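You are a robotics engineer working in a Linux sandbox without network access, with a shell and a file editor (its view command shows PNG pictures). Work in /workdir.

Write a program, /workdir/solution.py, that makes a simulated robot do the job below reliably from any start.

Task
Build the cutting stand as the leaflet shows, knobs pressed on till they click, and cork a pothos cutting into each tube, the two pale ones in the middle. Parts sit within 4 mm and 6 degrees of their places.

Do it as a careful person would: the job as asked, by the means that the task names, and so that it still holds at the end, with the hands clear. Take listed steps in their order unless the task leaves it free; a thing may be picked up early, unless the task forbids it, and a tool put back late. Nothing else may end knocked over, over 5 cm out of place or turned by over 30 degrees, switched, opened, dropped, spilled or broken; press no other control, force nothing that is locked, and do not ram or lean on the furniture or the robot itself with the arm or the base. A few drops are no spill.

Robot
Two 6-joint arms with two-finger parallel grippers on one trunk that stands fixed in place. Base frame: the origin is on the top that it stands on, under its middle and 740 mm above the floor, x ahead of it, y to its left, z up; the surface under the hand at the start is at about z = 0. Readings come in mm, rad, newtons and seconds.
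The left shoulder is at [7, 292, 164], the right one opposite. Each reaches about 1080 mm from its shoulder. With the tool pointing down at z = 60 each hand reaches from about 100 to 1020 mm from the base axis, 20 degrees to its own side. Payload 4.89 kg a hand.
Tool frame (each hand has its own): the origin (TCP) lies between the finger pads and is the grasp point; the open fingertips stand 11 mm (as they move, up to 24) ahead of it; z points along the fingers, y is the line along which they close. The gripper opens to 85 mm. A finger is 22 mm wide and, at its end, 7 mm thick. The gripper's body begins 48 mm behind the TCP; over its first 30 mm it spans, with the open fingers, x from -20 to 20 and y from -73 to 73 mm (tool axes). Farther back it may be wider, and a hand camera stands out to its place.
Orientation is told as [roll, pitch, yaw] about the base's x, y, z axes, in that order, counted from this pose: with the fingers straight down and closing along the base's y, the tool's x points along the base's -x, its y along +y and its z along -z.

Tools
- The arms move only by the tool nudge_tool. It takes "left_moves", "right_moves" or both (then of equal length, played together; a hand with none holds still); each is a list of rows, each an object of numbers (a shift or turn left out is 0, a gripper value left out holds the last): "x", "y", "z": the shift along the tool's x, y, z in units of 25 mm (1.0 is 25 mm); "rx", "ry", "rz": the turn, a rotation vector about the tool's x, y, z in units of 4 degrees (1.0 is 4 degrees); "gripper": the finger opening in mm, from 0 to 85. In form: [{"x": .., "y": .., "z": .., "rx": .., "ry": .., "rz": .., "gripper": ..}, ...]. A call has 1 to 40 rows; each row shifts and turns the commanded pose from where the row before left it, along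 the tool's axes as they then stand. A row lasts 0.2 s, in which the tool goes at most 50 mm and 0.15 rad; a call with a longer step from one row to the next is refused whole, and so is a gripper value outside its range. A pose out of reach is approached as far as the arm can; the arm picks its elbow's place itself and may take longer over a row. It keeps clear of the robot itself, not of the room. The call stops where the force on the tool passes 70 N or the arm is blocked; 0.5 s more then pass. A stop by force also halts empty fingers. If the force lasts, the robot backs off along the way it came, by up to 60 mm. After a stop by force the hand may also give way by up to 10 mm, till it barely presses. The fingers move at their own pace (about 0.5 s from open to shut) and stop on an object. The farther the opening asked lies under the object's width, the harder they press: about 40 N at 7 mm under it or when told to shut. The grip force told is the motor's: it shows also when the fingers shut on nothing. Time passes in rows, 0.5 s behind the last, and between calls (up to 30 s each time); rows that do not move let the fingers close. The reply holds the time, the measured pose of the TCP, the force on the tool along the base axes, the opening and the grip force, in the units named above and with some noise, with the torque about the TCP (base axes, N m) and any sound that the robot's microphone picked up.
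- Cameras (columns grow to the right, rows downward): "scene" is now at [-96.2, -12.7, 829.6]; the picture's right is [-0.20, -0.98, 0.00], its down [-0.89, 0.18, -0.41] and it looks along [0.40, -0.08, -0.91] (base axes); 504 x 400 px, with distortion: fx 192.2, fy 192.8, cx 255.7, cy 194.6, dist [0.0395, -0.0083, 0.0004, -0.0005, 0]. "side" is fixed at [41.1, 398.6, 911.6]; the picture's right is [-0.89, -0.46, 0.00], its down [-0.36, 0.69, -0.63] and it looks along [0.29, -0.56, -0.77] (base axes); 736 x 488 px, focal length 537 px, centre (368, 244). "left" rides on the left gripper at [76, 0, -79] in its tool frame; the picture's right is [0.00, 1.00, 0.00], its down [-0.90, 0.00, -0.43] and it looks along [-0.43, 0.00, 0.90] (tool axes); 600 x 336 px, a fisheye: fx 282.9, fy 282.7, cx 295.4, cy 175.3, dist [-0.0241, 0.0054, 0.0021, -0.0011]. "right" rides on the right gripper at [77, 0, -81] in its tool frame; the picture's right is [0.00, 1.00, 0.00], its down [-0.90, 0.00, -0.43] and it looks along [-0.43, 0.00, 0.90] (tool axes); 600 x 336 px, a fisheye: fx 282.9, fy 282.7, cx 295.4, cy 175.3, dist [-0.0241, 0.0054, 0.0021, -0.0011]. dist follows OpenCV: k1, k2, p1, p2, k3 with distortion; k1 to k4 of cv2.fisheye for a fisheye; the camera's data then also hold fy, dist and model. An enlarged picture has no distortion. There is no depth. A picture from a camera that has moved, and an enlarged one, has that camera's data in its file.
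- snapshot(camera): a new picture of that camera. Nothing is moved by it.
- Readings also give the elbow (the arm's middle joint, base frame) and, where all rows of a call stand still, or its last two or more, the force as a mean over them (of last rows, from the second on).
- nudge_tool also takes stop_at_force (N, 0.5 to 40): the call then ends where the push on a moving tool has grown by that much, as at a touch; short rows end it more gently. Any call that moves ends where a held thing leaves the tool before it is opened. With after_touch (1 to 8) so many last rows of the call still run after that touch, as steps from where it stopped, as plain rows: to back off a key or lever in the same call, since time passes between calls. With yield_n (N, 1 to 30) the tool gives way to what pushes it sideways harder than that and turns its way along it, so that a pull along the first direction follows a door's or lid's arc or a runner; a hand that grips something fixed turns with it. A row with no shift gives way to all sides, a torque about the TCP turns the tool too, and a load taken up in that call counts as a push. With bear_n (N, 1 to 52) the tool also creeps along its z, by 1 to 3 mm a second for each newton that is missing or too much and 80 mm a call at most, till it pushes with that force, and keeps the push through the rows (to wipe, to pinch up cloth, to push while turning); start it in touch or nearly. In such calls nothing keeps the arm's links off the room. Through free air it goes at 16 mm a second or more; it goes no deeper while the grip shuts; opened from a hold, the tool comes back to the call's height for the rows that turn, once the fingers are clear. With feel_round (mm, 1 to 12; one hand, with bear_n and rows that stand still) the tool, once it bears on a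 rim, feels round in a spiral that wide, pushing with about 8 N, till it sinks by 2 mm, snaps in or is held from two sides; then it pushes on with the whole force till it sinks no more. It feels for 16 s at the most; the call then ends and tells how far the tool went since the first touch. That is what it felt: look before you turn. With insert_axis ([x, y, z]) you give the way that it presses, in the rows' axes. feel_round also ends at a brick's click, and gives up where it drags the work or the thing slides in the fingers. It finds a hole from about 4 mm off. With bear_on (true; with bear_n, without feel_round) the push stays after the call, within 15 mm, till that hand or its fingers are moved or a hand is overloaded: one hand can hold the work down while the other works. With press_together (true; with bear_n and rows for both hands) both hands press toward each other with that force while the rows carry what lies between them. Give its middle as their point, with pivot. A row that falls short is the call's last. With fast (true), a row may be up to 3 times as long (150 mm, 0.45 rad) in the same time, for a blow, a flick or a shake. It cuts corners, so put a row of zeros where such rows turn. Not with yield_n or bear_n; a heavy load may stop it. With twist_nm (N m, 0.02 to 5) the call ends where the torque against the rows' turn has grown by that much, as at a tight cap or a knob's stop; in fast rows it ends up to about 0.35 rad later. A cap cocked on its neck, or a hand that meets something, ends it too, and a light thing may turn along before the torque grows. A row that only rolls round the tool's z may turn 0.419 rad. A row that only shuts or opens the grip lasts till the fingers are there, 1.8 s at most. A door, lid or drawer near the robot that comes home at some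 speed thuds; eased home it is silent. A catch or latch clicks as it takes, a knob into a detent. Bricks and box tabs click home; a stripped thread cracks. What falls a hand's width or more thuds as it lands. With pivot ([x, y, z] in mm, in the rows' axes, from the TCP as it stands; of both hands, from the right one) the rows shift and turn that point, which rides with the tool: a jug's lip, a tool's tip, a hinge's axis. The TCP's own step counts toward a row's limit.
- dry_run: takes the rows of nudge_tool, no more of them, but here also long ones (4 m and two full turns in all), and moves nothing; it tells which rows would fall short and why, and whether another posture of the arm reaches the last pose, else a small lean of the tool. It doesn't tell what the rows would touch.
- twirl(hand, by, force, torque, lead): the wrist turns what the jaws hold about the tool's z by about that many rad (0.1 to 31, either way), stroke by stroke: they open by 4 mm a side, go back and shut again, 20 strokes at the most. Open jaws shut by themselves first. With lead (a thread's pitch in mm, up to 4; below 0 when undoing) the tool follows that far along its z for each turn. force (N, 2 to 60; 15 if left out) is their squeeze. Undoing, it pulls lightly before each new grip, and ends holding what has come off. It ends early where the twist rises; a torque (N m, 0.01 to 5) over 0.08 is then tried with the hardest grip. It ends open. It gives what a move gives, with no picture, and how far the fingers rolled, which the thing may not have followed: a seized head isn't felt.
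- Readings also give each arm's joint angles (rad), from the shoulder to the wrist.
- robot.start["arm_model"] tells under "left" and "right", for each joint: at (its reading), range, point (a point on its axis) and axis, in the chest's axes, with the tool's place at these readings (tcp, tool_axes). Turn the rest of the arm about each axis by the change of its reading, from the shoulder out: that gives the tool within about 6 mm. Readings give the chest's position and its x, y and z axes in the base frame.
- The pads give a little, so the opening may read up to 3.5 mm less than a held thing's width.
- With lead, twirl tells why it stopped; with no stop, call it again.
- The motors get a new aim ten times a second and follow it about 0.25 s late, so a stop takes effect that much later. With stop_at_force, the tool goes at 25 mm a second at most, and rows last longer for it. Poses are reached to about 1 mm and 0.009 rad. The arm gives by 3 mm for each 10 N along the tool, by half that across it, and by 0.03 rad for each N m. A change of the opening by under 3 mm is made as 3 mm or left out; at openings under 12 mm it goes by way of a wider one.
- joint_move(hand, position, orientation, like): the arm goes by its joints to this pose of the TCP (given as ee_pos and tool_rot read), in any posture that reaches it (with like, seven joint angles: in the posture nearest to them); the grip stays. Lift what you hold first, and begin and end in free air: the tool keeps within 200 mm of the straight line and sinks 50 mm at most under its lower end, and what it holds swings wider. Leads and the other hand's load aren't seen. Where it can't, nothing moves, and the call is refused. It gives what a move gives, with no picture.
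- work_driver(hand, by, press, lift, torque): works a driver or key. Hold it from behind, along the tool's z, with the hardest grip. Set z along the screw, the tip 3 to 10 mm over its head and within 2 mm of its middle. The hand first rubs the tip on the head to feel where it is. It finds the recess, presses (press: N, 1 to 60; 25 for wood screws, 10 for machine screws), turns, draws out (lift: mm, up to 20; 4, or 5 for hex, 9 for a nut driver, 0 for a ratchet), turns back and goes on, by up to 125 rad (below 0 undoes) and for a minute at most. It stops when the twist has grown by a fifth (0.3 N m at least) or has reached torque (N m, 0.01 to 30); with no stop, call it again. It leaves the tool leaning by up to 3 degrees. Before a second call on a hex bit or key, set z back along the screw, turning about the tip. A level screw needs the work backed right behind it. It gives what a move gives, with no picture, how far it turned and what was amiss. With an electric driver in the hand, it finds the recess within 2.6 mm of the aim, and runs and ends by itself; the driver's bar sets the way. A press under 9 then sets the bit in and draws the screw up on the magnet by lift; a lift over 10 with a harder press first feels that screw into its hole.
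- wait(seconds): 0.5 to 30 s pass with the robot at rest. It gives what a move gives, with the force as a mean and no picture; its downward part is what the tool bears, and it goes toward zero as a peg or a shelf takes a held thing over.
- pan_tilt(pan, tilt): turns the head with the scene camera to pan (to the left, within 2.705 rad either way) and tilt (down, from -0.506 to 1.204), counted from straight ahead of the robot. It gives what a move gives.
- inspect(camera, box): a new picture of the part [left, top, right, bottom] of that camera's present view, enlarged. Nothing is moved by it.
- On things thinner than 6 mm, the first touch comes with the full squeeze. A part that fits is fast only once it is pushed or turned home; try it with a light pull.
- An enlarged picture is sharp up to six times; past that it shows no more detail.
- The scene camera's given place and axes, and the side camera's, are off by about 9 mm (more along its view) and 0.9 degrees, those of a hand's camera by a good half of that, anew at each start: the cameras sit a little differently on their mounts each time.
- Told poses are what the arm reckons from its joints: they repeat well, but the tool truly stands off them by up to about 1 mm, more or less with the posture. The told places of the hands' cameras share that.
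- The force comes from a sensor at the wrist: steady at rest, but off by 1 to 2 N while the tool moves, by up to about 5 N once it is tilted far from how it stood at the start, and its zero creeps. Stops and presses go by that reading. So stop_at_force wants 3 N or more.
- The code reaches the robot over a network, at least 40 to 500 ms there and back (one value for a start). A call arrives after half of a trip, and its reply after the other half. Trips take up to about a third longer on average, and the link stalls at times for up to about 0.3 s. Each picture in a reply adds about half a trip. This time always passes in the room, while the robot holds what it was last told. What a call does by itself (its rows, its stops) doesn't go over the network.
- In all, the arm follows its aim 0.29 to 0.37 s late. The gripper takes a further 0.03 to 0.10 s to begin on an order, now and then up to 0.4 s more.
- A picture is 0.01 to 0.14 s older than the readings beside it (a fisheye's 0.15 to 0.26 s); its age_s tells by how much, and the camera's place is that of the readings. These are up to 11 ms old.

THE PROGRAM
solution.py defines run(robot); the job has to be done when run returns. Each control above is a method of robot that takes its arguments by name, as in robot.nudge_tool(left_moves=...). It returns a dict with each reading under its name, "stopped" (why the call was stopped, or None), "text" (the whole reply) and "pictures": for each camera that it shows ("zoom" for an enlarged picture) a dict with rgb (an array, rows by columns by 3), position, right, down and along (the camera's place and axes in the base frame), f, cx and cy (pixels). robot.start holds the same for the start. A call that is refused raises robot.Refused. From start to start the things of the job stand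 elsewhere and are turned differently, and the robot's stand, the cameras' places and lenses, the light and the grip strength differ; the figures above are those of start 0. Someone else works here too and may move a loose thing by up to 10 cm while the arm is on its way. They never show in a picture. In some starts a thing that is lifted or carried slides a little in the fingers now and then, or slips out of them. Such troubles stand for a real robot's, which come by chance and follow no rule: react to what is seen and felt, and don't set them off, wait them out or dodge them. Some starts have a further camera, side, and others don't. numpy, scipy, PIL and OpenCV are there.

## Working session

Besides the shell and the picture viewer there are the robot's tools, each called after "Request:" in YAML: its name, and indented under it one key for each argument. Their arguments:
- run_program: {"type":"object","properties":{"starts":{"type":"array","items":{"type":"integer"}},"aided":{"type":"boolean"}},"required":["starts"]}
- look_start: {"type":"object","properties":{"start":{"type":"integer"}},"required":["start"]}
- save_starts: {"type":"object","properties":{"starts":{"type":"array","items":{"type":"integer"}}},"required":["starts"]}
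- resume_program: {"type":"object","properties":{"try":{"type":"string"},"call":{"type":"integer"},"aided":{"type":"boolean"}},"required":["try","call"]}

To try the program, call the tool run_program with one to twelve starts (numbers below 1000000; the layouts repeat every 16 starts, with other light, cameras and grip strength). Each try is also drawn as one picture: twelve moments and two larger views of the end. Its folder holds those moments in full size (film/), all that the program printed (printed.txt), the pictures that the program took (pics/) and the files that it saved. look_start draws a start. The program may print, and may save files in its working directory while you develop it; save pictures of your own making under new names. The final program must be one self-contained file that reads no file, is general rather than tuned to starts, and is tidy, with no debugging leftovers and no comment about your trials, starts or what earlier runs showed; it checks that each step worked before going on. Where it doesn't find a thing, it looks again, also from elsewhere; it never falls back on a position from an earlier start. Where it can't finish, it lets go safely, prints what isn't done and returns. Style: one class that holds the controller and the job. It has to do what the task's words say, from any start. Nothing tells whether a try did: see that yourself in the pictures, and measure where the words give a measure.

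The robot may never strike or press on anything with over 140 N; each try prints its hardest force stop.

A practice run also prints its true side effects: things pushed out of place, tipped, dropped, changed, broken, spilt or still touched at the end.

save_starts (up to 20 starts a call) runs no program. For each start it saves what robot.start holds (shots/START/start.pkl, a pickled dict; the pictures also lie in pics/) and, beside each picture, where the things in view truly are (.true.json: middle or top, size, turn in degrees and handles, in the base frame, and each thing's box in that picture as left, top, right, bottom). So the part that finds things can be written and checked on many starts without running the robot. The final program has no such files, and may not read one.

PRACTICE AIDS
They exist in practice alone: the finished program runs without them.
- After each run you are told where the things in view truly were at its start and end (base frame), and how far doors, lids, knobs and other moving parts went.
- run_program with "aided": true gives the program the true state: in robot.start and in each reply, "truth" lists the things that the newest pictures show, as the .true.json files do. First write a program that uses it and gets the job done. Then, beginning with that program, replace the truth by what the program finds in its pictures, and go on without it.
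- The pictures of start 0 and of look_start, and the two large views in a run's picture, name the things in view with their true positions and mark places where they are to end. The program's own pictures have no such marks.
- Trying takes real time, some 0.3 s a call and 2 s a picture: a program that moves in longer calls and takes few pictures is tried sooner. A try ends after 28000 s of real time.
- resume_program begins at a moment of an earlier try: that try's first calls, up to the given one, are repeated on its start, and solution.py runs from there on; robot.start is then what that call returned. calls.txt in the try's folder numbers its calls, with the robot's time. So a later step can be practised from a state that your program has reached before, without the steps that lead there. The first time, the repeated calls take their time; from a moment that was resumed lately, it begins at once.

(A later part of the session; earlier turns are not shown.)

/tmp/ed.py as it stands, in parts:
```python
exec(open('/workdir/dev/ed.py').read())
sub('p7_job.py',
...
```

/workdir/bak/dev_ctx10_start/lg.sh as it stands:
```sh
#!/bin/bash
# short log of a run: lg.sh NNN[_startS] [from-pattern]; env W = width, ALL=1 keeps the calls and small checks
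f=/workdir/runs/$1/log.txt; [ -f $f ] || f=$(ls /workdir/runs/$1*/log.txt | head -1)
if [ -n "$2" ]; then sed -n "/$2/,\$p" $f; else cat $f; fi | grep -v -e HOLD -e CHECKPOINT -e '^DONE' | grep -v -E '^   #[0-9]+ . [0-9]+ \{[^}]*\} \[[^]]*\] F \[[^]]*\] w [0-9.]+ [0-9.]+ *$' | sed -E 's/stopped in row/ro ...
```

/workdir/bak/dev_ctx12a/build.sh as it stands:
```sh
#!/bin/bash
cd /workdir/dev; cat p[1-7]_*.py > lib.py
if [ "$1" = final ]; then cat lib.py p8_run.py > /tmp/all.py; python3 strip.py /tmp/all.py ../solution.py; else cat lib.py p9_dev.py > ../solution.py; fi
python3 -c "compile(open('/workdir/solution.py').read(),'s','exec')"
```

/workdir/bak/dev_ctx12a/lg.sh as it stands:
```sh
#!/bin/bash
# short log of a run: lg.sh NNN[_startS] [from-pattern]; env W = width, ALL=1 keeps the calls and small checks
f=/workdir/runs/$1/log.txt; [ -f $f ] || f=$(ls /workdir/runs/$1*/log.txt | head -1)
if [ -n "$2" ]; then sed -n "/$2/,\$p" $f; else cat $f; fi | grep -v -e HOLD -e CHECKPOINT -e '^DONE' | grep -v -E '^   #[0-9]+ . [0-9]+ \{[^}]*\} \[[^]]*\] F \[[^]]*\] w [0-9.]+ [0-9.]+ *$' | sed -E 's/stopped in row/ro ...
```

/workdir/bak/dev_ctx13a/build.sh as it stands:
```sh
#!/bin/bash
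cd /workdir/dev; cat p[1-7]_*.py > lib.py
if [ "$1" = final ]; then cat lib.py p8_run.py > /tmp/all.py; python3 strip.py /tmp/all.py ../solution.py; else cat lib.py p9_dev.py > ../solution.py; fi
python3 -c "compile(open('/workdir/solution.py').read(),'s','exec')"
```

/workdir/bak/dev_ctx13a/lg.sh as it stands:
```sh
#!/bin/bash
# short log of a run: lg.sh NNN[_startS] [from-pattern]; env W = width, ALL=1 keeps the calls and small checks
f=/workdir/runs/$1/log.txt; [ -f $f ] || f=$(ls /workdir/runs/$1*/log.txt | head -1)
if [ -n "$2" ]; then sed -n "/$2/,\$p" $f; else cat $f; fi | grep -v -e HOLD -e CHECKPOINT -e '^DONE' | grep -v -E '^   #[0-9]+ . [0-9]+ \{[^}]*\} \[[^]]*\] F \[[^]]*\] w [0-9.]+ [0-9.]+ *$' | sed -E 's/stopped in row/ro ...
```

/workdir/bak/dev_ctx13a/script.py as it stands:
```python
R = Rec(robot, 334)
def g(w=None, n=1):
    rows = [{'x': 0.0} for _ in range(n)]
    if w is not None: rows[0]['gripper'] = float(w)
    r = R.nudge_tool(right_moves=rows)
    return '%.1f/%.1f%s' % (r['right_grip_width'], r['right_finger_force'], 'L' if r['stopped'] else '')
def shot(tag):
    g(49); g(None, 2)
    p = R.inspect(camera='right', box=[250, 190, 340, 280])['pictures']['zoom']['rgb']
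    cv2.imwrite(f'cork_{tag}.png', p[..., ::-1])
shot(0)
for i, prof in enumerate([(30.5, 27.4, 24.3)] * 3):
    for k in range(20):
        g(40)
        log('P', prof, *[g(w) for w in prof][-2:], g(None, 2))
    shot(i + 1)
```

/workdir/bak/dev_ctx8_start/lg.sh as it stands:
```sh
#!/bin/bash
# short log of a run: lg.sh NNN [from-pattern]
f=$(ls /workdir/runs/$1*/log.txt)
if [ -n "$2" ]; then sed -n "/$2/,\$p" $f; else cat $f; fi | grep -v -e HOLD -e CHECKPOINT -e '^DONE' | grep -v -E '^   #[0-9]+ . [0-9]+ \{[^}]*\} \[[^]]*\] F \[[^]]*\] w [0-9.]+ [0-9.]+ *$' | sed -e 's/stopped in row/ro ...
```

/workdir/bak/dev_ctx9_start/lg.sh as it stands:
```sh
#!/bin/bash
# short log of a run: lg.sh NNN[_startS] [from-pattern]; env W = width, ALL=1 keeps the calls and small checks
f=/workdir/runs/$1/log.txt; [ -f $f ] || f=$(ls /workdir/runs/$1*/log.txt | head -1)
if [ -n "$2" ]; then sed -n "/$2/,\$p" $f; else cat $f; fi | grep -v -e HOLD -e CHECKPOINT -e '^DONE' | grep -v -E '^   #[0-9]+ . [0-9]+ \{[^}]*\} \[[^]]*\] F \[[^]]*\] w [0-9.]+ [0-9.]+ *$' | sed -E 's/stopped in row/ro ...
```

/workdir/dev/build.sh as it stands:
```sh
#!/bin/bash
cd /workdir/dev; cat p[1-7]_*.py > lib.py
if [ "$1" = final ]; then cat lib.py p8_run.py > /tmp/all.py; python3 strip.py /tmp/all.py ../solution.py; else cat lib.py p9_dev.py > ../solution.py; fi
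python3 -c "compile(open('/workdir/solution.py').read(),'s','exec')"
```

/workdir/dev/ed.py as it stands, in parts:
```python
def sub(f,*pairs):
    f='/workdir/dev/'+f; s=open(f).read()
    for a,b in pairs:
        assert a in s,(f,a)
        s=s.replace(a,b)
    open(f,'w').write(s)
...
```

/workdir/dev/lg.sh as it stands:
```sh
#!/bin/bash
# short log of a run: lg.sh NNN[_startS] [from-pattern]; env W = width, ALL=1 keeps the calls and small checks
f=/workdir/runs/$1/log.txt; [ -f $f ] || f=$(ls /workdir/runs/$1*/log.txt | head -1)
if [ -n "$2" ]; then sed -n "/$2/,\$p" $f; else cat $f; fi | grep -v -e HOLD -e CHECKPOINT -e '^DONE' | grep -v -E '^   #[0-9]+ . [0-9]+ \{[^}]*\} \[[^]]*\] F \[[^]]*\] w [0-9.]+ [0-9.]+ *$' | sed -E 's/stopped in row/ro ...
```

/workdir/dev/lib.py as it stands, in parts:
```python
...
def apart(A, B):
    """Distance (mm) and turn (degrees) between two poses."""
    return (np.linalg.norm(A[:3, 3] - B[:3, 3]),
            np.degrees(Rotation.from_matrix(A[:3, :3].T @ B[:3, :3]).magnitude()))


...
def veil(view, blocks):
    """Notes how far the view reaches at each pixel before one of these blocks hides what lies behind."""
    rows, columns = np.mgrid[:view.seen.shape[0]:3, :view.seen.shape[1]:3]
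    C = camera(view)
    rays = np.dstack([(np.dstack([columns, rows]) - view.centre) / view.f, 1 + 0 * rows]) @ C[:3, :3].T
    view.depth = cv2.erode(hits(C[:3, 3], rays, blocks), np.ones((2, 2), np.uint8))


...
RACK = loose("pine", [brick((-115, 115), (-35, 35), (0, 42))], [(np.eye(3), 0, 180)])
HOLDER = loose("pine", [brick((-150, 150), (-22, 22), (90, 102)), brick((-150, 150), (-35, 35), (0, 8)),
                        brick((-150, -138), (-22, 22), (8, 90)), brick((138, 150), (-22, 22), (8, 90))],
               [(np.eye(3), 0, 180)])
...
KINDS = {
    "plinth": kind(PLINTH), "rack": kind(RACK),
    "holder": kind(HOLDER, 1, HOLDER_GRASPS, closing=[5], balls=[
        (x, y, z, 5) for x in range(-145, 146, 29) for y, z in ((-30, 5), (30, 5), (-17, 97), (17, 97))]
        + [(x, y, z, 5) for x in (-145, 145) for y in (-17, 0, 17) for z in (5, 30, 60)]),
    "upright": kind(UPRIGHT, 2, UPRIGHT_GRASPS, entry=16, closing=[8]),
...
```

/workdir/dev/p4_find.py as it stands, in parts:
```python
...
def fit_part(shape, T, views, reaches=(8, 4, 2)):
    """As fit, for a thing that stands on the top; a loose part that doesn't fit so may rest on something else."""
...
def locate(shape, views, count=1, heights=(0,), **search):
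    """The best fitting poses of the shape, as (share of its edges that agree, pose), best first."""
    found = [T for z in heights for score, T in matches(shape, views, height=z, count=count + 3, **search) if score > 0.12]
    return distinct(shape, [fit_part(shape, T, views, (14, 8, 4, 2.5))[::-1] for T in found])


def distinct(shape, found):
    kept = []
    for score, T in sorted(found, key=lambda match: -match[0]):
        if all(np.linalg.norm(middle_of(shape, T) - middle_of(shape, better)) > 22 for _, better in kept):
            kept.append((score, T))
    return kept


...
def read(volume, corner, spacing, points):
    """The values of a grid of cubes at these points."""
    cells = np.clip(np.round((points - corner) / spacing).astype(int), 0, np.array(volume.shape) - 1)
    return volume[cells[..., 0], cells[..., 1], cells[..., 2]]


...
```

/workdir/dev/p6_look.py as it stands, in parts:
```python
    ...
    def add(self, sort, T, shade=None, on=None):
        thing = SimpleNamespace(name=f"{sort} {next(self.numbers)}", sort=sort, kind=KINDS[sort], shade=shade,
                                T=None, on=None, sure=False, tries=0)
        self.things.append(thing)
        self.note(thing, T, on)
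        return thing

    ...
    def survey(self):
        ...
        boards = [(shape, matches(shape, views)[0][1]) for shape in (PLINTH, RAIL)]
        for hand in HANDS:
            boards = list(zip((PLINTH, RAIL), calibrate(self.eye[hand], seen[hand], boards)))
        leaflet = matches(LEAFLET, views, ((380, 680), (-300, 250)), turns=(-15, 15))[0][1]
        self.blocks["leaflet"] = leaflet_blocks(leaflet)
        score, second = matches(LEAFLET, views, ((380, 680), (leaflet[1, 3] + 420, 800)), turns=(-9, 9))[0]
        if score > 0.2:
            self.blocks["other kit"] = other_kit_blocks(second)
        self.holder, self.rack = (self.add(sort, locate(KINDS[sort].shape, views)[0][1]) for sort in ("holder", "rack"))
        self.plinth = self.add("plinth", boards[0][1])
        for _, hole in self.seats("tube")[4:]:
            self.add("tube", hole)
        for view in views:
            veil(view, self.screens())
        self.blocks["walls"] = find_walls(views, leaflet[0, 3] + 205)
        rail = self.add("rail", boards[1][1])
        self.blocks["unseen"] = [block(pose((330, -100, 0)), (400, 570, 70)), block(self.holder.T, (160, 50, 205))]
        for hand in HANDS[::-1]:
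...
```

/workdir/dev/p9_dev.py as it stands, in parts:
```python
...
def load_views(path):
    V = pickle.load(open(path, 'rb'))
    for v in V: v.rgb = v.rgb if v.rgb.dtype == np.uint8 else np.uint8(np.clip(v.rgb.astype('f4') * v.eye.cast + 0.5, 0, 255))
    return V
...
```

```bash
cd /workdir && cat > /tmp/e.py <<'EOF'
exec(open('/workdir/dev/ed.py').read())
sub('p4_find.py',('''    return distinct(shape, [fit_part(shape, T, views, (14, 8, 4, 2.5))[::-1] for T in found])
''','''    # The tall sides of the rack and the holder blur their matches, so their edges are also sought from farther off.
    wide = [(), (28,)] if shape.tint == "pine" else [()]
    return distinct(shape, [fit_part(shape, T, views, (*first, 14, 8, 4, 2.5))[::-1] for T in found for first in wide])
'''))
sub('p6_look.py',('''        self.holder, self.rack = (self.add(sort, locate(KINDS[sort].shape, views)[0][1]) for sort in ("holder", "rack"))
''','''        self.holder = self.add("holder", locate(HOLDER, views)[0][1])
        self.rack = self.add("rack", [T for _, T in locate(RACK, views, 5) if apart(T, self.holder.T)[0] > 160][0])
'''))
EOF
cat dev/ed.py; python /tmp/e.py; dev/build.sh; cat > /tmp/a.py <<'EOF'
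exec(open('/workdir/dev/off.py').read())
import sys
files=sorted(glob.glob('runs/*/views_survey.pkl'))
part=int(sys.argv[1])
for f in files[::-1][part::2]:
    V=load_views(f)
    V=[v for v in V if v.told[2,3]>372 and v.told[2,2]<-0.99]
    for v in V: v.maps={}; veil(v,[])
    s=f.split('/')[1]; t0=time.time()
    Hs=locate(HOLDER,V); H=Hs[0][1]
    R=[(sc,T) for sc,T in locate(RACK,V,5) if apart(T,H)[0]>160]
    print(s,int(s.split('start')[1])%16,'H',' '.join('%.2f(%d,%d)'%(sc,T[0,3],T[1,3]) for sc,T in Hs[:2]),' R',' '.join('%.2f(%d,%d)'%(sc,T[0,3],T[1,3]) for sc,T in R[:2]),round(time.time()-t0),flush=True)
EOF
(timeout 570 python /tmp/a.py 0 > /tmp/o0.txt &  timeout 570 python /tmp/a.py 1 > /tmp/o1.txt; wait); cat /tmp/o0.txt /tmp/o1.txt | sort -k2 -n | cut -c1-100
```

```text
def sub(f,*pairs):
    f='/workdir/dev/'+f; s=open(f).read()
    for a,b in pairs:
        assert a in s,(f,a)
        s=s.replace(a,b)
    open(f,'w').write(s)
def between(f,a,b,new):
    f='/workdir/dev/'+f; s=open(f).read(); i=s.index(a); j=s.index(b,i) if b else len(s)
    open(f,'w').write(s[:i]+new+s[j:])
031_start0 0 H 0.91(346,-325) 0.36(289,206)  R 0.84(322,207) 0.57(288,207) 4
032_start0 0 H 0.90(346,-325) 0.35(289,207)  R 0.83(322,207) 0.58(288,207) 5
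040_start32 0 H 0.92(346,-322) 0.63(299,-324)  R 0.84(321,210) 0.40(459,419) 4
047_start48 0 H 0.93(346,-322) 0.37(460,477)  R 0.83(321,210) 0.57(288,209) 4
031_start1 1 H 0.91(353,-320) 0.58(420,-320)  R 0.84(291,184) 0.61(254,184) 4
032_start1 1 H 0.89(352,-320) 0.45(459,476)  R 0.84(291,184) 0.61(258,184) 4
033_start1 1 H 0.87(352,-320) 0.44(459,476)  R 0.84(292,184) 0.61(259,184) 5
040_start33 1 H 0.88(353,-320) 0.42(460,476)  R 0.85(292,184) 0.42(460,416) 5
049_start65 1 H 0.90(354,-320) 0.41(462,475)  R 0.84(293,183) 0.60(259,183) 4
031_start2 2 H 0.96(354,-321) 0.40(461,476)  R 0.90(446,225) 0.42(460,416) 5
037_start18 2 H 0.97(355,-321) 0.31(464,518)  R 0.90(446,225) 0.35(297,413) 4
049_start66 2 H 0.96(353,-321) 0.28(459,425)  R 0.88(445,225) 0.37(404,416) 5
033_start3 3 H 0.97(354,-220) 0.27(463,455)  R 0.91(382,318) 0.35(242,509) 5
040_start35 3 H 0.97(355,-220) 0.53(285,-220)  R 0.91(383,318) 0.39(461,511) 5
046_start51 3 H 0.96(353,-221) 0.31(463,453)  R 0.93(382,316) 0.60(418,327) 4
057_start67 3 H 0.97(353,-220) 0.48(282,-220)  R 0.94(382,317) 0.36(459,511) 4
017_start4 4 H 0.83(353,-243) 0.26(420,458)  R 0.79(350,345) 0.54(315,347) 4
021_start4 4 H 0.85(353,-243) 0.27(420,457)  R 0.89(350,345) 0.62(315,347) 4
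023_start4 4 H 0.85(353,-243) 0.26(419,456)  R 0.89(351,345) 0.63(315,347) 5
026_start4 4 H 0.79(353,-243) 0.28(421,457)  R 0.89(351,346) 0.62(315,347) 4
027_start4 4 H 0.86(353,-243) 0.26(420,457)  R 0.89(350,346) 0.63(315,347) 4
034_start20 4 H 0.90(352,-241) 0.27(417,457)  R 0.85(349,347) 0.58(312,348) 4
040_start36 4 H 0.88(352,-243) 0.41(313,346)  R 0.89(350,345) 0.61(313,346) 5
049_start68 4 H 0.87(352,-242) 0.28(421,457)  R 0.89(350,345) 0.61(315,346) 5
023_start5 5 H 0.91(286,-237) 0.33(462,452)  R 0.94(423,334) 0.38(460,511) 6
029_start5 5 H 0.92(286,-237) 0.32(462,452)  R 0.93(423,335) 0.41(406,511) 5
037_start21 5 H 0.77(286,-236) 0.35(462,452)  R 0.93(422,335) 0.40(241,511) 4
046_start53 5 H 0.87(287,-237) 0.35(462,452)  R 0.86(423,335) 0.41(243,511) 6
057_start69 5 H 0.91(287,-238) 0.36(462,452)  R 0.93(422,335) 0.40(405,511) 5
038_start22 6 H 0.98(383,-355) 0.25(460,421)  R 0.86(395,193) 0.36(295,415) 4
049_start70 6 H 0.94(382,-354) 0.28(354,194)  R 0.87(394,193) 0.32(458,416) 5
057_start70 6 H 0.95(382,-354) 0.29(354,194)  R 0.87(394,193) 0.35(242,411) 7
038_start23 7 H 0.87(305,-261) 0.61(279,-269)  R 0.92(387,281) 0.58(354,279) 4
042_start39 7 H 0.89(306,-261) 0.63(277,-269)  R 0.93(387,282) 0.39(406,511) 4
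044_start103 7 H 0.95(305,-261) 0.18(460,511)  R 0.90(388,281) 0.41(351,515) 5
046_start55 7 H 0.94(306,-259) 0.65(284,-265)  R 0.92(387,283) 0.41(460,514) 8
033_start8 8 H 0.90(339,-318) 0.29(463,517)  R 0.87(309,210) 0.42(460,416) 5
042_start40 8 H 0.91(340,-316) 0.28(463,518)  R 0.84(309,213) 0.42(460,419) 5
037_start25 9 H 0.91(315,-258) 0.35(413,523)  R 0.85(327,235) 0.47(194,464) 4
046_start57 9 H 0.87(316,-257) 0.31(414,520)  R 0.86(327,236) 0.48(194,463) 5
047_start41 9 H 0.81(317,-257) 0.39(413,525)  R 0.87(328,237) 0.59(293,241) 4
038_start26 10 H 0.96(354,-319) 0.34(351,204)  R 0.84(314,199) 0.44(461,419) 5
047_start42 10 H 0.97(355,-320) 0.32(281,195)  R 0.84(315,199) 0.45(460,419) 5
038_start27 11 H 0.98(358,-177) 0.34(426,359)  R 0.89(409,358) 0.41(427,510) 4
047_start43 11 H 0.94(357,-176) 0.34(426,361)  R 0.87(408,359) 0.59(459,362) 5
033_start12 12 H 0.94(353,-320) 0.66(388,-320)  R 0.89(413,212) 0.36(295,410) 6
034_start12 12 H 0.93(353,-320) 0.67(388,-320)  R 0.88(413,212) 0.37(460,416) 6
042_start44 12 H 0.94(354,-319) 0.67(387,-320)  R 0.88(414,213) 0.37(459,418) 4
049_start76 12 H 0.95(354,-321) 0.68(390,-321)  R 0.87(415,212) 0.62(451,212) 4
034_start29 13 H 0.94(459,-346) 0.24(462,418)  R 0.86(374,223) 0.43(462,419) 6
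042_start45 13 H 0.88(460,-346) 0.25(460,418)  R 0.80(373,222) 0.44(460,416) 5
057_start77 13 H 0.92(460,-347) 0.30(463,518)  R 0.86(374,222) 0.59(345,226) 5
034_start30 14 H 0.96(240,-195) 0.63(217,-194)  R 0.92(333,364) 0.60(298,355) 6
037_start46 14 H 0.95(239,-194) 0.41(295,355)  R 0.92(333,365) 0.61(301,357) 5
057_start78 14 H 0.94(239,-193) 0.62(217,-192)  R 0.94(332,366) 0.63(298,358) 6
032_start15 15 H 0.90(354,-322) 0.24(463,386)  R 0.84(354,196) 0.39(461,415) 4
049_start79 15 H 0.84(354,-319) 0.32(463,517)  R 0.82(354,198) 0.43(461,419) 5
057_start79 15 H 0.86(354,-319) 0.27(464,518)  R 0.82(354,198) 0.58(321,197) 9
```

```bash
cd /workdir && cat dev/script.py && dev/build.sh && grep -n "28,)" solution.py
```

```text
CuttingStand(Rec(robot,0)).work()
996:    wide = [(), (28,)] if shape.tint == "pine" else [()]
```

Request:
run_program:
  starts: [69,71,72,64,81,73]
  aided: true

```text
start 69: the program ran to its end; ended at 1109 s after 430 calls; force stops 0; side effects: none; picture: runs/058_start69/film.png
truly, at the start (base frame, mm): stand plinth middle [359.0, 38.0, 14.0], turned -92.0 degrees; wooden upright middle [457.0, 126.0, 9.0], turned 78.0 degrees; wooden upright middle [468.0, -29.0, 9.0], turned -83.0 degrees; tube rail middle [252.0, 51.0, 8.0], turned -86.0 degrees; glass tube middle [339.0, 330.0, 79.0], turned 95.0 degrees; glass tube middle [395.0, 333.0, 79.0], turned 92.0 degrees; glass tube middle [451.0, 335.0, 79.0], turned 92.0 degrees; glass tube middle [507.0, 338.0, 79.0], turned 92.0 degrees; dark pothos cutting middle [11.0, -146.0, 14.0], turned -74.0 degrees; pale pothos cutting middle [247.0, -229.0, 101.0], turned 168.0 degrees; pale pothos cutting middle [430.0, -387.0, 12.0], turned -166.0 degrees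; dark pothos cutting middle [170.0, 20.0, 14.0], turned 29.0 degrees; brass knob middle [191.0, 260.0, 12.0], turned -50.0 degrees; brass knob middle [36.0, 123.0, 12.0], turned 33.0 degrees; cutting holder middle [287.0, -237.0, 51.0], turned -101.0 degrees; cutting stand leaflet middle [608.0, -23.0, 133.0], turned -90.0 degrees
truly, at the end (base frame, mm): stand plinth middle [359.0, 38.0, 14.0], turned -92.0 degrees; wooden upright middle [365.0, 193.0, 76.0], turned 88.0 degrees; wooden upright middle [353.0, -117.0, 76.0], turned -92.0 degrees; tube rail middle [359.0, 38.0, 121.0], turned -92.0 degrees; glass tube middle [354.0, -61.0, 83.0], turned 43.0 degrees; glass tube middle [358.0, 5.0, 83.0], turned 43.0 degrees; glass tube middle [360.0, 71.0, 83.0], turned 58.0 degrees; glass tube middle [362.0, 137.0, 83.0], turned 57.0 degrees; dark pothos cutting middle [363.0, 137.0, 159.0], turned -118.0 degrees; pale pothos cutting middle [360.0, 65.0, 154.0], turned -84.0 degrees; pale pothos cutting middle [360.0, 0.0, 154.0], turned -66.0 degrees; dark pothos cutting middle [355.0, -61.0, 159.0], turned -25.0 degrees; brass knob middle [365.0, 193.0, 140.0], turned -53.0 degrees; brass knob middle [353.0, -117.0, 140.0], turned 47.0 degrees

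start 71: the program ran to its end; ended at 1282 s after 489 calls; force stops 0; side effects: none; picture: runs/058_start71/film.png
truly, at the start (base frame, mm): stand plinth middle [335.0, 19.0, 14.0], turned -87.0 degrees; wooden upright middle [467.0, 133.0, 9.0], turned 87.0 degrees; wooden upright middle [467.0, -56.0, 9.0], turned -96.0 degrees; tube rail middle [168.0, 72.0, 8.0], turned 102.0 degrees; glass tube middle [304.0, 277.0, 79.0], turned 93.0 degrees; glass tube middle [360.0, 280.0, 79.0], turned 93.0 degrees; glass tube middle [416.0, 283.0, 79.0], turned 93.0 degrees; glass tube middle [472.0, 286.0, 79.0], turned 93.0 degrees; dark pothos cutting middle [123.0, 87.0, 19.0], turned -114.0 degrees; pale pothos cutting middle [201.0, -110.0, 28.0], turned -103.0 degrees; pale pothos cutting middle [404.0, -233.0, 101.0], turned -156.0 degrees; dark pothos cutting middle [448.0, -341.0, 14.0], turned 128.0 degrees; brass knob middle [186.0, 358.0, 12.0], turned 96.0 degrees; brass knob middle [240.0, 355.0, 12.0], turned -135.0 degrees; board stack leaflet middle [628.0, 610.0, 133.0], turned -90.0 degrees; spacer batten middle [496.0, 530.0, 10.0], turned -180.0 degrees
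truly, at the end (base frame, mm): stand plinth middle [335.0, 19.0, 14.0], turned -87.0 degrees; wooden upright middle [344.0, -135.0, 76.0], turned -87.0 degrees; wooden upright middle [326.0, 174.0, 76.0], turned 93.0 degrees; tube rail middle [335.0, 19.0, 121.0], turned 94.0 degrees; glass tube middle [340.0, -80.0, 83.0], turned 47.0 degrees; glass tube middle [336.0, -14.0, 83.0], turned 48.0 degrees; glass tube middle [332.0, 52.0, 83.0], turned 64.0 degrees; glass tube middle [329.0, 118.0, 83.0], turned 63.0 degrees; dark pothos cutting middle [328.0, 118.0, 159.0], turned -35.0 degrees; pale pothos cutting middle [328.0, 48.0, 154.0], turned -136.0 degrees; pale pothos cutting middle [341.0, -16.0, 154.0], turned -24.0 degrees; dark pothos cutting middle [341.0, -80.0, 159.0], turned -163.0 degrees; brass knob middle [326.0, 174.0, 140.0], turned 67.0 degrees; brass knob middle [344.0, -135.0, 140.0], turned 169.0 degrees

start 72: the program ran to its end; ended at 1446 s after 425 calls; force stops 0; side effects: none; picture: runs/058_start72/film.png
truly, at the start (base frame, mm): stand plinth middle [379.0, -82.0, 14.0], turned -90.0 degrees; wooden upright middle [481.0, 23.0, 9.0], turned 99.0 degrees; wooden upright middle [473.0, -133.0, 9.0], turned -37.0 degrees; tube rail middle [216.0, -67.0, 8.0], turned -89.0 degrees; glass tube middle [228.0, 232.0, 79.0], turned 76.0 degrees; glass tube middle [282.0, 218.0, 79.0], turned 76.0 degrees; glass tube middle [336.0, 204.0, 79.0], turned 76.0 degrees; glass tube middle [391.0, 190.0, 79.0], turned 76.0 degrees; dark pothos cutting middle [214.0, -256.0, 14.0], turned -105.0 degrees; pale pothos cutting middle [183.0, -204.0, 16.0], turned -71.0 degrees; pale pothos cutting middle [527.0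, -217.0, 19.0], turned -9.0 degrees; dark pothos cutting middle [218.0, -166.0, 23.0], turned -100.0 degrees; brass knob middle [277.0, 4.0, 12.0], turned -34.0 degrees; brass knob middle [152.0, 294.0, 12.0], turned 142.0 degrees; board stack leaflet middle [628.0, 510.0, 133.0], turned -90.0 degrees; cutting stand leaflet middle [629.0, -32.0, 133.0], turned -89.0 degrees
truly, at the end (base frame, mm): stand plinth middle [379.0, -82.0, 14.0], turned -90.0 degrees; wooden upright middle [378.0, 73.0, 76.0], turned 90.0 degrees; wooden upright middle [493.0, 501.0, 38.0], turned 136.0 degrees; tube rail middle [214.0, -62.0, 8.0], turned -90.0 degrees; glass tube middle [228.0, 232.0, 79.0], turned 76.0 degrees; glass tube middle [282.0, 218.0, 79.0], turned 76.0 degrees; glass tube middle [336.0, 204.0, 79.0], turned 76.0 degrees; glass tube middle [391.0, 190.0, 79.0], turned 76.0 degrees; dark pothos cutting middle [453.0, -435.0, 14.0], turned -96.0 degrees; pale pothos cutting middle [111.0, 69.0, 11.0], turned -178.0 degrees; pale pothos cutting middle [503.0, -216.0, 19.0], turned -32.0 degrees; dark pothos cutting middle [482.0, 240.0, 14.0], turned 88.0 degrees; brass knob middle [277.0, 4.0, 12.0], turned -34.0 degrees; brass knob middle [152.0, 294.0, 12.0], turned 142.0 degrees
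Not done: the upright, -155 mm from the plinth's middle.
Not done: the rail, 0 mm from the plinth's middle.
Not done: the knob, -155 mm from the plinth's middle.
Not done: the knob, 155 mm from the plinth's middle.
Not done: the tube, -99 mm from the plinth's middle.
Not done: the tube, -33 mm from the plinth's middle.
Not done: the tube, 33 mm from the plinth's middle.
Not done: the tube, 99 mm from the plinth's middle.
Not done: the dark cutting, 99 mm from the plinth's middle.
Not done: the pale cutting, 33 mm from the plinth's middle.
Not done: the pale cutting, -33 mm from the plinth's middle.
Not done: the dark cutting, -99 mm from the plinth's middle.

start 64: the program ran to its end; ended at 1362 s after 505 calls; force stops 0; side effects: none; picture: runs/058_start64/film.png
truly, at the start (base frame, mm): stand plinth middle [336.0, -36.0, 14.0], turned -89.0 degrees; wooden upright middle [422.0, -4.0, 9.0], turned 91.0 degrees; wooden upright middle [464.0, -182.0, 9.0], turned -126.0 degrees; tube rail middle [235.0, -57.0, 8.0], turned -88.0 degrees; glass tube middle [238.0, 207.0, 79.0], turned 91.0 degrees; glass tube middle [294.0, 208.0, 79.0], turned 91.0 degrees; glass tube middle [350.0, 209.0, 79.0], turned 91.0 degrees; glass tube middle [406.0, 210.0, 79.0], turned 91.0 degrees; dark pothos cutting middle [194.0, -364.0, 94.0], turned -144.0 degrees; pale pothos cutting middle [351.0, -456.0, 20.0], turned 104.0 degrees; pale pothos cutting middle [446.0, -486.0, 12.0], turned -24.0 degrees; dark pothos cutting middle [457.0, -282.0, 25.0], turned -18.0 degrees; brass knob middle [61.0, 91.0, 12.0], turned -89.0 degrees; brass knob middle [163.0, -32.0, 12.0], turned 65.0 degrees; cutting holder middle [346.0, -322.0, 51.0], turned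 -88.0 degrees; cutting stand leaflet middle [634.0, -115.0, 133.0], turned -92.0 degrees
truly, at the end (base frame, mm): stand plinth middle [336.0, -36.0, 14.0], turned -89.0 degrees; wooden upright middle [334.0, 118.0, 76.0], turned 91.0 degrees; wooden upright middle [338.0, -192.0, 76.0], turned -89.0 degrees; tube rail middle [336.0, -37.0, 121.0], turned -89.0 degrees; glass tube middle [338.0, -136.0, 83.0], turned 61.0 degrees; glass tube middle [337.0, -69.0, 83.0], turned 54.0 degrees; glass tube middle [335.0, -3.0, 83.0], turned 60.0 degrees; glass tube middle [334.0, 62.0, 83.0], turned 60.0 degrees; dark pothos cutting middle [338.0, -137.0, 159.0], turned -56.0 degrees; pale pothos cutting middle [330.0, -3.0, 154.0], turned -175.0 degrees; pale pothos cutting middle [332.0, -73.0, 154.0], turned -138.0 degrees; dark pothos cutting middle [334.0, 62.0, 159.0], turned -135.0 degrees; brass knob middle [334.0, 118.0, 141.0], turned -43.0 degrees; brass knob middle [338.0, -192.0, 140.0], turned 64.0 degrees

start 81: the program ran to its end; ended at 1478 s after 574 calls; force stops 0; side effects: none; picture: runs/058_start81/film.png
truly, at the start (base frame, mm): stand plinth middle [360.0, -61.0, 14.0], turned -88.0 degrees; wooden upright middle [457.0, 76.0, 9.0], turned 94.0 degrees; wooden upright middle [458.0, -173.0, 9.0], turned -101.0 degrees; tube rail middle [229.0, -70.0, 8.0], turned -89.0 degrees; glass tube middle [209.0, 183.0, 79.0], turned 90.0 degrees; glass tube middle [265.0, 183.0, 79.0], turned 90.0 degrees; glass tube middle [321.0, 184.0, 79.0], turned 90.0 degrees; glass tube middle [377.0, 184.0, 79.0], turned 90.0 degrees; dark pothos cutting middle [303.0, -261.0, 15.0], turned 82.0 degrees; pale pothos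 cutting middle [224.0, -372.0, 19.0], turned 24.0 degrees; pale pothos cutting middle [456.0, -321.0, 101.0], turned -172.0 degrees; dark pothos cutting middle [568.0, -301.0, 14.0], turned -131.0 degrees; brass knob middle [101.0, 106.0, 12.0], turned 169.0 degrees; brass knob middle [156.0, 42.0, 12.0], turned 129.0 degrees; cutting stand leaflet middle [630.0, -38.0, 133.0], turned -90.0 degrees; cutting holder middle [354.0, -320.0, 51.0], turned -90.0 degrees
truly, at the end (base frame, mm): stand plinth middle [360.0, -61.0, 14.0], turned -88.0 degrees; wooden upright middle [355.0, 94.0, 76.0], turned 92.0 degrees; wooden upright middle [364.0, -216.0, 76.0], turned -89.0 degrees; tube rail middle [359.0, -61.0, 121.0], turned -88.0 degrees; glass tube middle [362.0, -160.0, 83.0], turned 61.0 degrees; glass tube middle [360.0, -94.0, 83.0], turned 63.0 degrees; glass tube middle [358.0, -28.0, 83.0], turned 62.0 degrees; glass tube middle [357.0, 39.0, 83.0], turned 77.0 degrees; dark pothos cutting middle [356.0, 39.0, 159.0], turned 126.0 degrees; pale pothos cutting middle [356.0, -96.0, 154.0], turned -152.0 degrees; pale pothos cutting middle [361.0, -33.0, 154.0], turned -52.0 degrees; dark pothos cutting middle [362.0, -160.0, 159.0], turned -127.0 degrees; brass knob middle [355.0, 94.0, 140.0], turned -159.0 degrees; brass knob middle [364.0, -216.0, 140.0], turned 131.0 degrees

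start 73: the program ran to its end; ended at 1057 s after 445 calls; force stops 0; side effects: cs cutting2 broken; picture: runs/058_start73/film.png
truly, at the start (base frame, mm): stand plinth middle [327.0, -16.0, 14.0], turned -93.0 degrees; wooden upright middle [441.0, 92.0, 9.0], turned 87.0 degrees; wooden upright middle [430.0, -99.0, 9.0], turned -90.0 degrees; tube rail middle [180.0, -23.0, 8.0], turned -81.0 degrees; glass tube middle [244.0, 247.0, 79.0], turned 83.0 degrees; glass tube middle [300.0, 239.0, 79.0], turned 83.0 degrees; glass tube middle [355.0, 232.0, 79.0], turned 83.0 degrees; glass tube middle [411.0, 225.0, 79.0], turned 83.0 degrees; dark pothos cutting middle [296.0, -382.0, 14.0], turned -85.0 degrees; pale pothos cutting middle [275.0, -257.0, 101.0], turned 179.0 degrees; pale pothos cutting middle [395.0, -347.0, 12.0], turned -103.0 degrees; dark pothos cutting middle [387.0, -408.0, 14.0], turned 61.0 degrees; brass knob middle [95.0, -108.0, 12.0], turned -138.0 degrees; brass knob middle [97.0, 224.0, 12.0], turned -49.0 degrees; cutting stand leaflet middle [583.0, 6.0, 133.0], turned -91.0 degrees; cutting holder middle [316.0, -257.0, 51.0], turned -90.0 degrees
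truly, at the end (base frame, mm): stand plinth middle [327.0, -16.0, 14.0], turned -93.0 degrees; wooden upright middle [319.0, -171.0, 76.0], turned -93.0 degrees; wooden upright middle [336.0, 139.0, 76.0], turned 87.0 degrees; tube rail middle [328.0, -16.0, 121.0], turned -93.0 degrees; glass tube middle [333.0, 82.0, 83.0], turned 56.0 degrees; glass tube middle [329.0, 18.0, 83.0], turned 56.0 degrees; glass tube middle [324.0, -49.0, 83.0], turned 42.0 degrees; glass tube middle [323.0, -115.0, 83.0], turned 42.0 degrees; dark pothos cutting middle [333.0, 82.0, 159.0], turned -127.0 degrees; pale pothos cutting middle [320.0, -46.0, 154.0], turned 147.0 degrees; pale pothos cutting middle [331.0, 22.0, 154.0], turned 62.0 degrees; dark pothos cutting middle [323.0, -114.0, 159.0], turned -105.0 degrees; brass knob middle [319.0, -171.0, 141.0], turned -171.0 degrees; brass knob middle [336.0, 139.0, 140.0], turned -20.0 degrees
```

```bash
cd /workdir && W=230 ALL=1 dev/lg.sh 058_start72 "STEP 1" | head -70
```

```text
STEP 1
 examine upright 8 (462.0 -90.2 9.0|z 0.07 -1.00 0.00) 0.93 [8.4 2.5]
ASIDE upright 8 -0.28
 reach upright 8 left w 25.6 34.6 tilt 70 (461.7 -86.4 28.9|z -0.02 0.34 -0.94) score -0.28 [-2. 25. 3.]
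 in place 0.88
 #248 l 11 {'stop_at_force': 10} [461.9, -90.2, 40.3] F [0.3, 0.7, 0.2] w 36.0 17.0 row 11 (left hand): FORCE
 examine upright 8 (361.5 -66.1 18.0|z -0.17 -0.99 0.00) 0.11 [103.7 90.8]
 FORGET upright 8 [462. -90. 9.]
 discover upright [(0.4, '(394.4 -175.7 27.6|z 0.15 -0.98 -0.09)'), (0.23, '(378.5 -119.4 37.0|z 0.00 -1.00 0.00)'), (0.2, '(344.6 -159.9 37.0|z 0.13 0.99 0.00)'), (0.11, '(386.8 -62.5 37.0|z -0.76 -0.66 0.00)'), (0.1, '(350.5 -86
 search upright [468. -91. 18.]
 discover upright [(0.29, '(355.0 -52.0 20.7|z -0.07 1.00 -0.04)'), (0.18, '(462.2 -284.7 18.0|z -1.00 0.04 0.00)'), (0.18, '(292.1 -279.3 18.0|z 1.00 -0.02 0.00)'), (0.16, '(413.9 -282.1 18.0|z -1.00 0.03 0.00)'), (0.14, '(322.6 
 search upright [ 638. -283. 18.]
 discover upright [(0.44, '(818.9 -83.8 37.0|z 0.49 0.87 0.00)'), (0.38, '(798.8 -183.0 9.0|z -0.68 -0.73 0.00)'), (0.26, '(834.5 -227.9 46.0|z 0.08 1.00 0.00)'), (0.25, '(444.4 -245.5 18.0|z -1.00 -0.05 0.00)'), (0.18, '(436.7 -2
 search upright [ 166. -110. 18.]
 discover upright [(0.4, '(363.8 -292.5 9.0|z 1.00 0.06 0.00)'), (0.37, '(353.7 -39.4 21.0|z -0.02 1.00 -0.03)'), (0.3, '(225.0 -290.6 18.0|z 1.00 -0.03 0.00)'), (0.22, '(329.0 -284.7 18.0|z 1.00 0.04 0.00)'), (0.19, '(207.4 -150.
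 search upright [336. 124. 18.]
 discover upright [(0.16, '(366.0 -0.4 18.0|z 0.63 -0.78 0.00)'), (0.14, '(523.5 250.8 46.0|z -0.05 1.00 0.00)'), (0.14, '(339.7 151.2 37.0|z 0.42 0.91 0.00)'), (0.13, '(359.9 219.0 37.0|z 0.42 -0.91 0.00)'), (0.12, '(364.5 88.3 4
 search upright [ 491. -233. 18.]
 discover upright [(0.32, '(389.6 -316.8 9.0|z 0.97 0.26 0.00)'), (0.32, '(312.7 -290.8 18.0|z -1.00 -0.01 0.00)'), (0.3, '(291.8 -293.3 37.0|z -1.00 0.00 0.00)'), (0.29, '(333.6 -293.8 9.0|z 0.94 -0.33 0.00)'), (0.27, '(333.1 -29
 search upright [544. 242. 18.]
 discover upright [(0.39, '(728.2 383.3 37.0|z 0.73 0.68 0.00)'), (0.37, '(748.8 195.9 9.0|z 0.15 -0.99 0.00)'), (0.31, '(740.2 221.5 18.0|z 0.14 -0.99 0.00)'), (0.31, '(712.3 363.2 46.0|z 0.77 0.64 0.00)'), (0.27, '(468.3 441.9 4
 search upright [468. -91. 18.]
 discover upright [(0.54, '(308.7 -290.9 18.4|z 1.00 -0.01 0.04)'), (0.45, '(394.5 -297.2 12.9|z 1.00 -0.04 0.05)'), (0.37, '(253.1 -135.6 49.0|z -0.07 -1.00 0.02)'), (0.35, '(326.7 -287.3 37.0|z -0.99 -0.12 0.00)'), (0.34, '(371.
 examine upright 19 (308.6 -290.3 18.4|z 1.00 -0.01 0.04) 0.44 [0.6 0.3]
 FORGET upright 19 [ 309. -291. 18.]
 discover upright [(0.5, '(343.8 -291.2 18.0|z 1.00 0.01 0.00)'), (0.47, '(296.0 -288.3 54.5|z 1.00 0.00 0.01)'), (0.39, '(389.1 -191.7 33.1|z -0.08 1.00 0.04)'), (0.34, '(329.7 -310.1 9.0|z 0.99 0.11 0.00)'), (0.33, '(266.5 -295.
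 search upright [468. -94. 18.]
 discover upright [(0.34, '(402.3 -288.4 18.0|z -1.00 -0.01 0.00)'), (0.24, '(343.1 -279.2 18.0|z -1.00 0.02 0.00)'), (0.23, '(349.0 -249.2 18.0|z 1.00 0.04 0.00)'), (0.22, '(461.5 -279.4 37.0|z -0.05 -1.00 0.00)'), (0.22, '(275.1
 search upright [ 142. -188. 18.]
 discover upright [(0.37, '(312.8 -289.2 46.0|z -1.00 -0.02 0.00)'), (0.35, '(215.6 -150.8 10.8|z 0.03 -1.00 -0.04)'), (0.33, '(339.5 -288.5 18.0|z 1.00 -0.00 0.00)'), (0.31, '(340.0 -248.2 18.0|z 1.00 0.02 0.00)'), (0.2, '(318.5 
 search upright [ 263. -409. 18.]
 discover upright [(0.32, '(313.5 -289.1 46.0|z -1.00 -0.02 0.00)'), (0.3, '(335.1 -248.3 18.0|z 1.00 0.02 0.00)'), (0.17, '(461.8 -429.2 46.0|z 1.00 0.02 0.00)'), (0.14, '(378.1 -253.6 18.0|z 0.99 0.16 0.00)'), (0.14, '(275.1 -26
 search upright [ 633. -299. 18.]
 discover upright [(0.62, '(808.2 -124.2 18.0|z -0.65 -0.76 0.00)'), (0.58, '(750.1 -189.9 46.0|z 0.57 0.82 0.00)'), (0.55, '(780.7 -159.8 18.0|z 0.57 0.82 0.00)'), (0.45, '(760.7 -182.3 37.0|z -0.42 -0.91 0.00)'), (0.4, '(793.5 -
 search upright [457. 163. 18.]
 discover upright [(0.41, '(344.8 -34.2 30.1|z 0.01 -1.00 0.00)'), (0.27, '(415.2 -32.9 46.0|z 0.07 -1.00 0.00)'), (0.19, '(425.1 1.8 46.0|z -0.64 0.76 0.00)'), (0.13, '(495.8 360.3 46.0|z 0.24 0.97 0.00)'), (0.09, '(373.9 232.9 1
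 search upright [ 87. 103. 18.]
 discover upright [(0.34, '(220.3 1.8 9.0|z -0.04 -1.00 0.00)'), (0.24, '(218.2 -39.7 18.0|z -0.00 -1.00 0.00)'), (0.18, '(225.4 -75.5 9.0|z -0.20 -0.98 0.00)'), (0.16, '(179.8 -64.9 46.0|z -0.02 1.00 0.00)'), (0.11, '(264.8 -97.4
 search upright [468. -94. 18.]
 discover upright [(0.41, '(323.1 -286.4 18.0|z 1.00 -0.02 0.00)'), (0.38, '(350.3 -291.9 9.0|z 1.00 -0.01 0.00)'), (0.28, '(407.3 -251.9 18.0|z -1.00 0.08 0.00)'), (0.27, '(353.5 -252.6 18.0|z 1.00 0.10 0.00)'), (0.18, '(472.0 -2
 search upright [ 142. -188. 18.]
 discover upright [(0.4, '(218.4 -290.0 46.0|z 1.00 -0.00 0.00)'), (0.32, '(207.1 -289.4 18.0|z 1.00 -0.02 0.00)'), (0.31, '(341.0 -248.5 18.0|z 1.00 0.02 0.00)'), (0.3, '(317.6 -246.2 18.0|z 1.00 -0.03 0.00)'), (0.25, '(337.9 -28
 search upright [ 599. -299. 18.]
 discover upright [(0.29, '(751.2 -239.0 9.0|z 0.50 0.87 0.00)'), (0.27, '(471.2 -288.4 9.0|z -0.93 -0.37 0.00)'), (0.25, '(396.8 -287.2 18.0|z -1.00 -0.03 0.00)'), (0.24, '(741.9 -209.4 46.0|z 0.96 0.30 0.00)'), (0.22, '(734.0 -2
 search upright [ 263. -409. 18.]
 discover upright [(0.33, '(219.2 -290.2 46.0|z 1.00 0.00 0.00)'), (0.22, '(420.0 -247.8 18.0|z -1.00 0.00 0.00)'), (0.21, '(330.5 -311.8 18.0|z -1.00 -0.08 0.00)'), (0.2, '(380.0 -327.7 37.0|z 1.00 -0.10 0.00)'), (0.19, '(394.8 -
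 search upright [155. 119. 18.]
 discover upright [(0.42, '(225.3 262.4 21.5|z 0.97 -0.26 -0.00)'), (0.42, '(218.1 -59.8 9.0|z 0.01 -1.00 0.00)'), (0.24, '(329.9 -35.9 37.0|z 0.16 -0.99 0.00)'), (0.1, '(348.0 -23.5 37.0|z 0.56 -0.83 0.00)'), (0.08, '(330.2 -51.4
 search upright [630. 208. 18.]
 discover upright [(0.3, '(497.5 348.5 37.0|z -0.11 0.99 0.00)'), (0.29, '(751.2 132.4 9.0|z 0.06 1.00 0.00)'), (0.26, '(777.6 75.8 9.0|z -0.39 0.92 0.00)'), (0.17, '(502.4 367.4 18.0|z -0.00 1.00 0.00)'), (0.12, '(430.5 8.3 37.0|
 search upright [ 491. -249. 18.]
 discover upright [(0.4, '(292.9 -306.1 9.0|z -1.00 -0.05 0.00)'), (0.38, '(394.0 -335.1 10.6|z 1.00 0.01 0.04)'), (0.32, '(340.6 -285.9 46.0|z -1.00 -0.01 0.00)'), (0.17, '(381.2 -326.5 37.0|z 0.99 -0.17 0.00)'), (0.15, '(438.6 -
 search upright [357. 274. 18.]
 discover upright [(0.38, '(403.6 94.2 37.0|z -0.02 -1.00 0.00)'), (0.31, '(403.0 118.4 37.0|z -0.02 -1.00 0.00)'), (0.2, '(445.2 438.5 18.0|z 0.55 0.84 0.00)'), (0.17, '(406.0 113.3 18.0|z 0.16 -0.99 0.00)'), (0.14, '(493.1 449.0
 search upright [ 525. -561. 18.]
 discover upright [(0.13, '(736.9 -524.2 18.0|z 0.10 -0.99 0.00)'), (0.12, '(329.2 -677.5 46.0|z 1.00 0.04 0.00)'), (0.11, '(725.5 -570.4 46.0|z -0.07 1.00 0.00)'), (0.09, '(733.9 -636.7 18.0|z -0.05 1.00 0.00)'), (0.09, '(447.1 -
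 search upright [-86. -13. 18.]
 search upright [ -34. -517. 18.]
 discover upright [(0.29, '(-37.4 -690.2 18.0|z 1.00 -0.02 0.00)'), (0.29, '(90.0 -690.6 18.0|z -1.00 -0.04 0.00)'), (0.24, '(-2.2 -671.7 46.0|z 1.00 0.03 0.00)'), (0.23, '(-74.4 -704.5 9.0|z 0.99 0.15 0.00)'), (0.2, '(-72.1 -637.
 search upright [-68. 484. 18.]
 discover upright [(0.34, '(-98.9 349.5 37.0|z 0.00 -1.00 0.00)'), (0.32, '(-83.4 349.8 9.0|z 0.01 -1.00 0.00)'), (0.29, '(-134.7 349.3 37.0|z 0.00 -1.00 0.00)'), (0.17, '(-104.8 369.8 18.0|z -0.00 -1.00 0.00)'), (0.14, '(-129.3 3
 search upright [ -86. -404. 18.]
 search upright [357. 137. 18.]
 discover upright [(0.4, '(408.7 -9.7 25.4|z -0.03 -0.99 -0.10)'), (0.24, '(353.8 -12.1 37.0|z 0.02 -1.00 0.00)'), (0.17, '(412.4 87.2 18.0|z 0.10 -0.99 0.00)'), (0.12, '(414.4 -43.0 18.0|z -0.01 1.00 0.00)'), (0.11, '(309.0 -29.6
real 1661 cpu 437 peakMB 340
```

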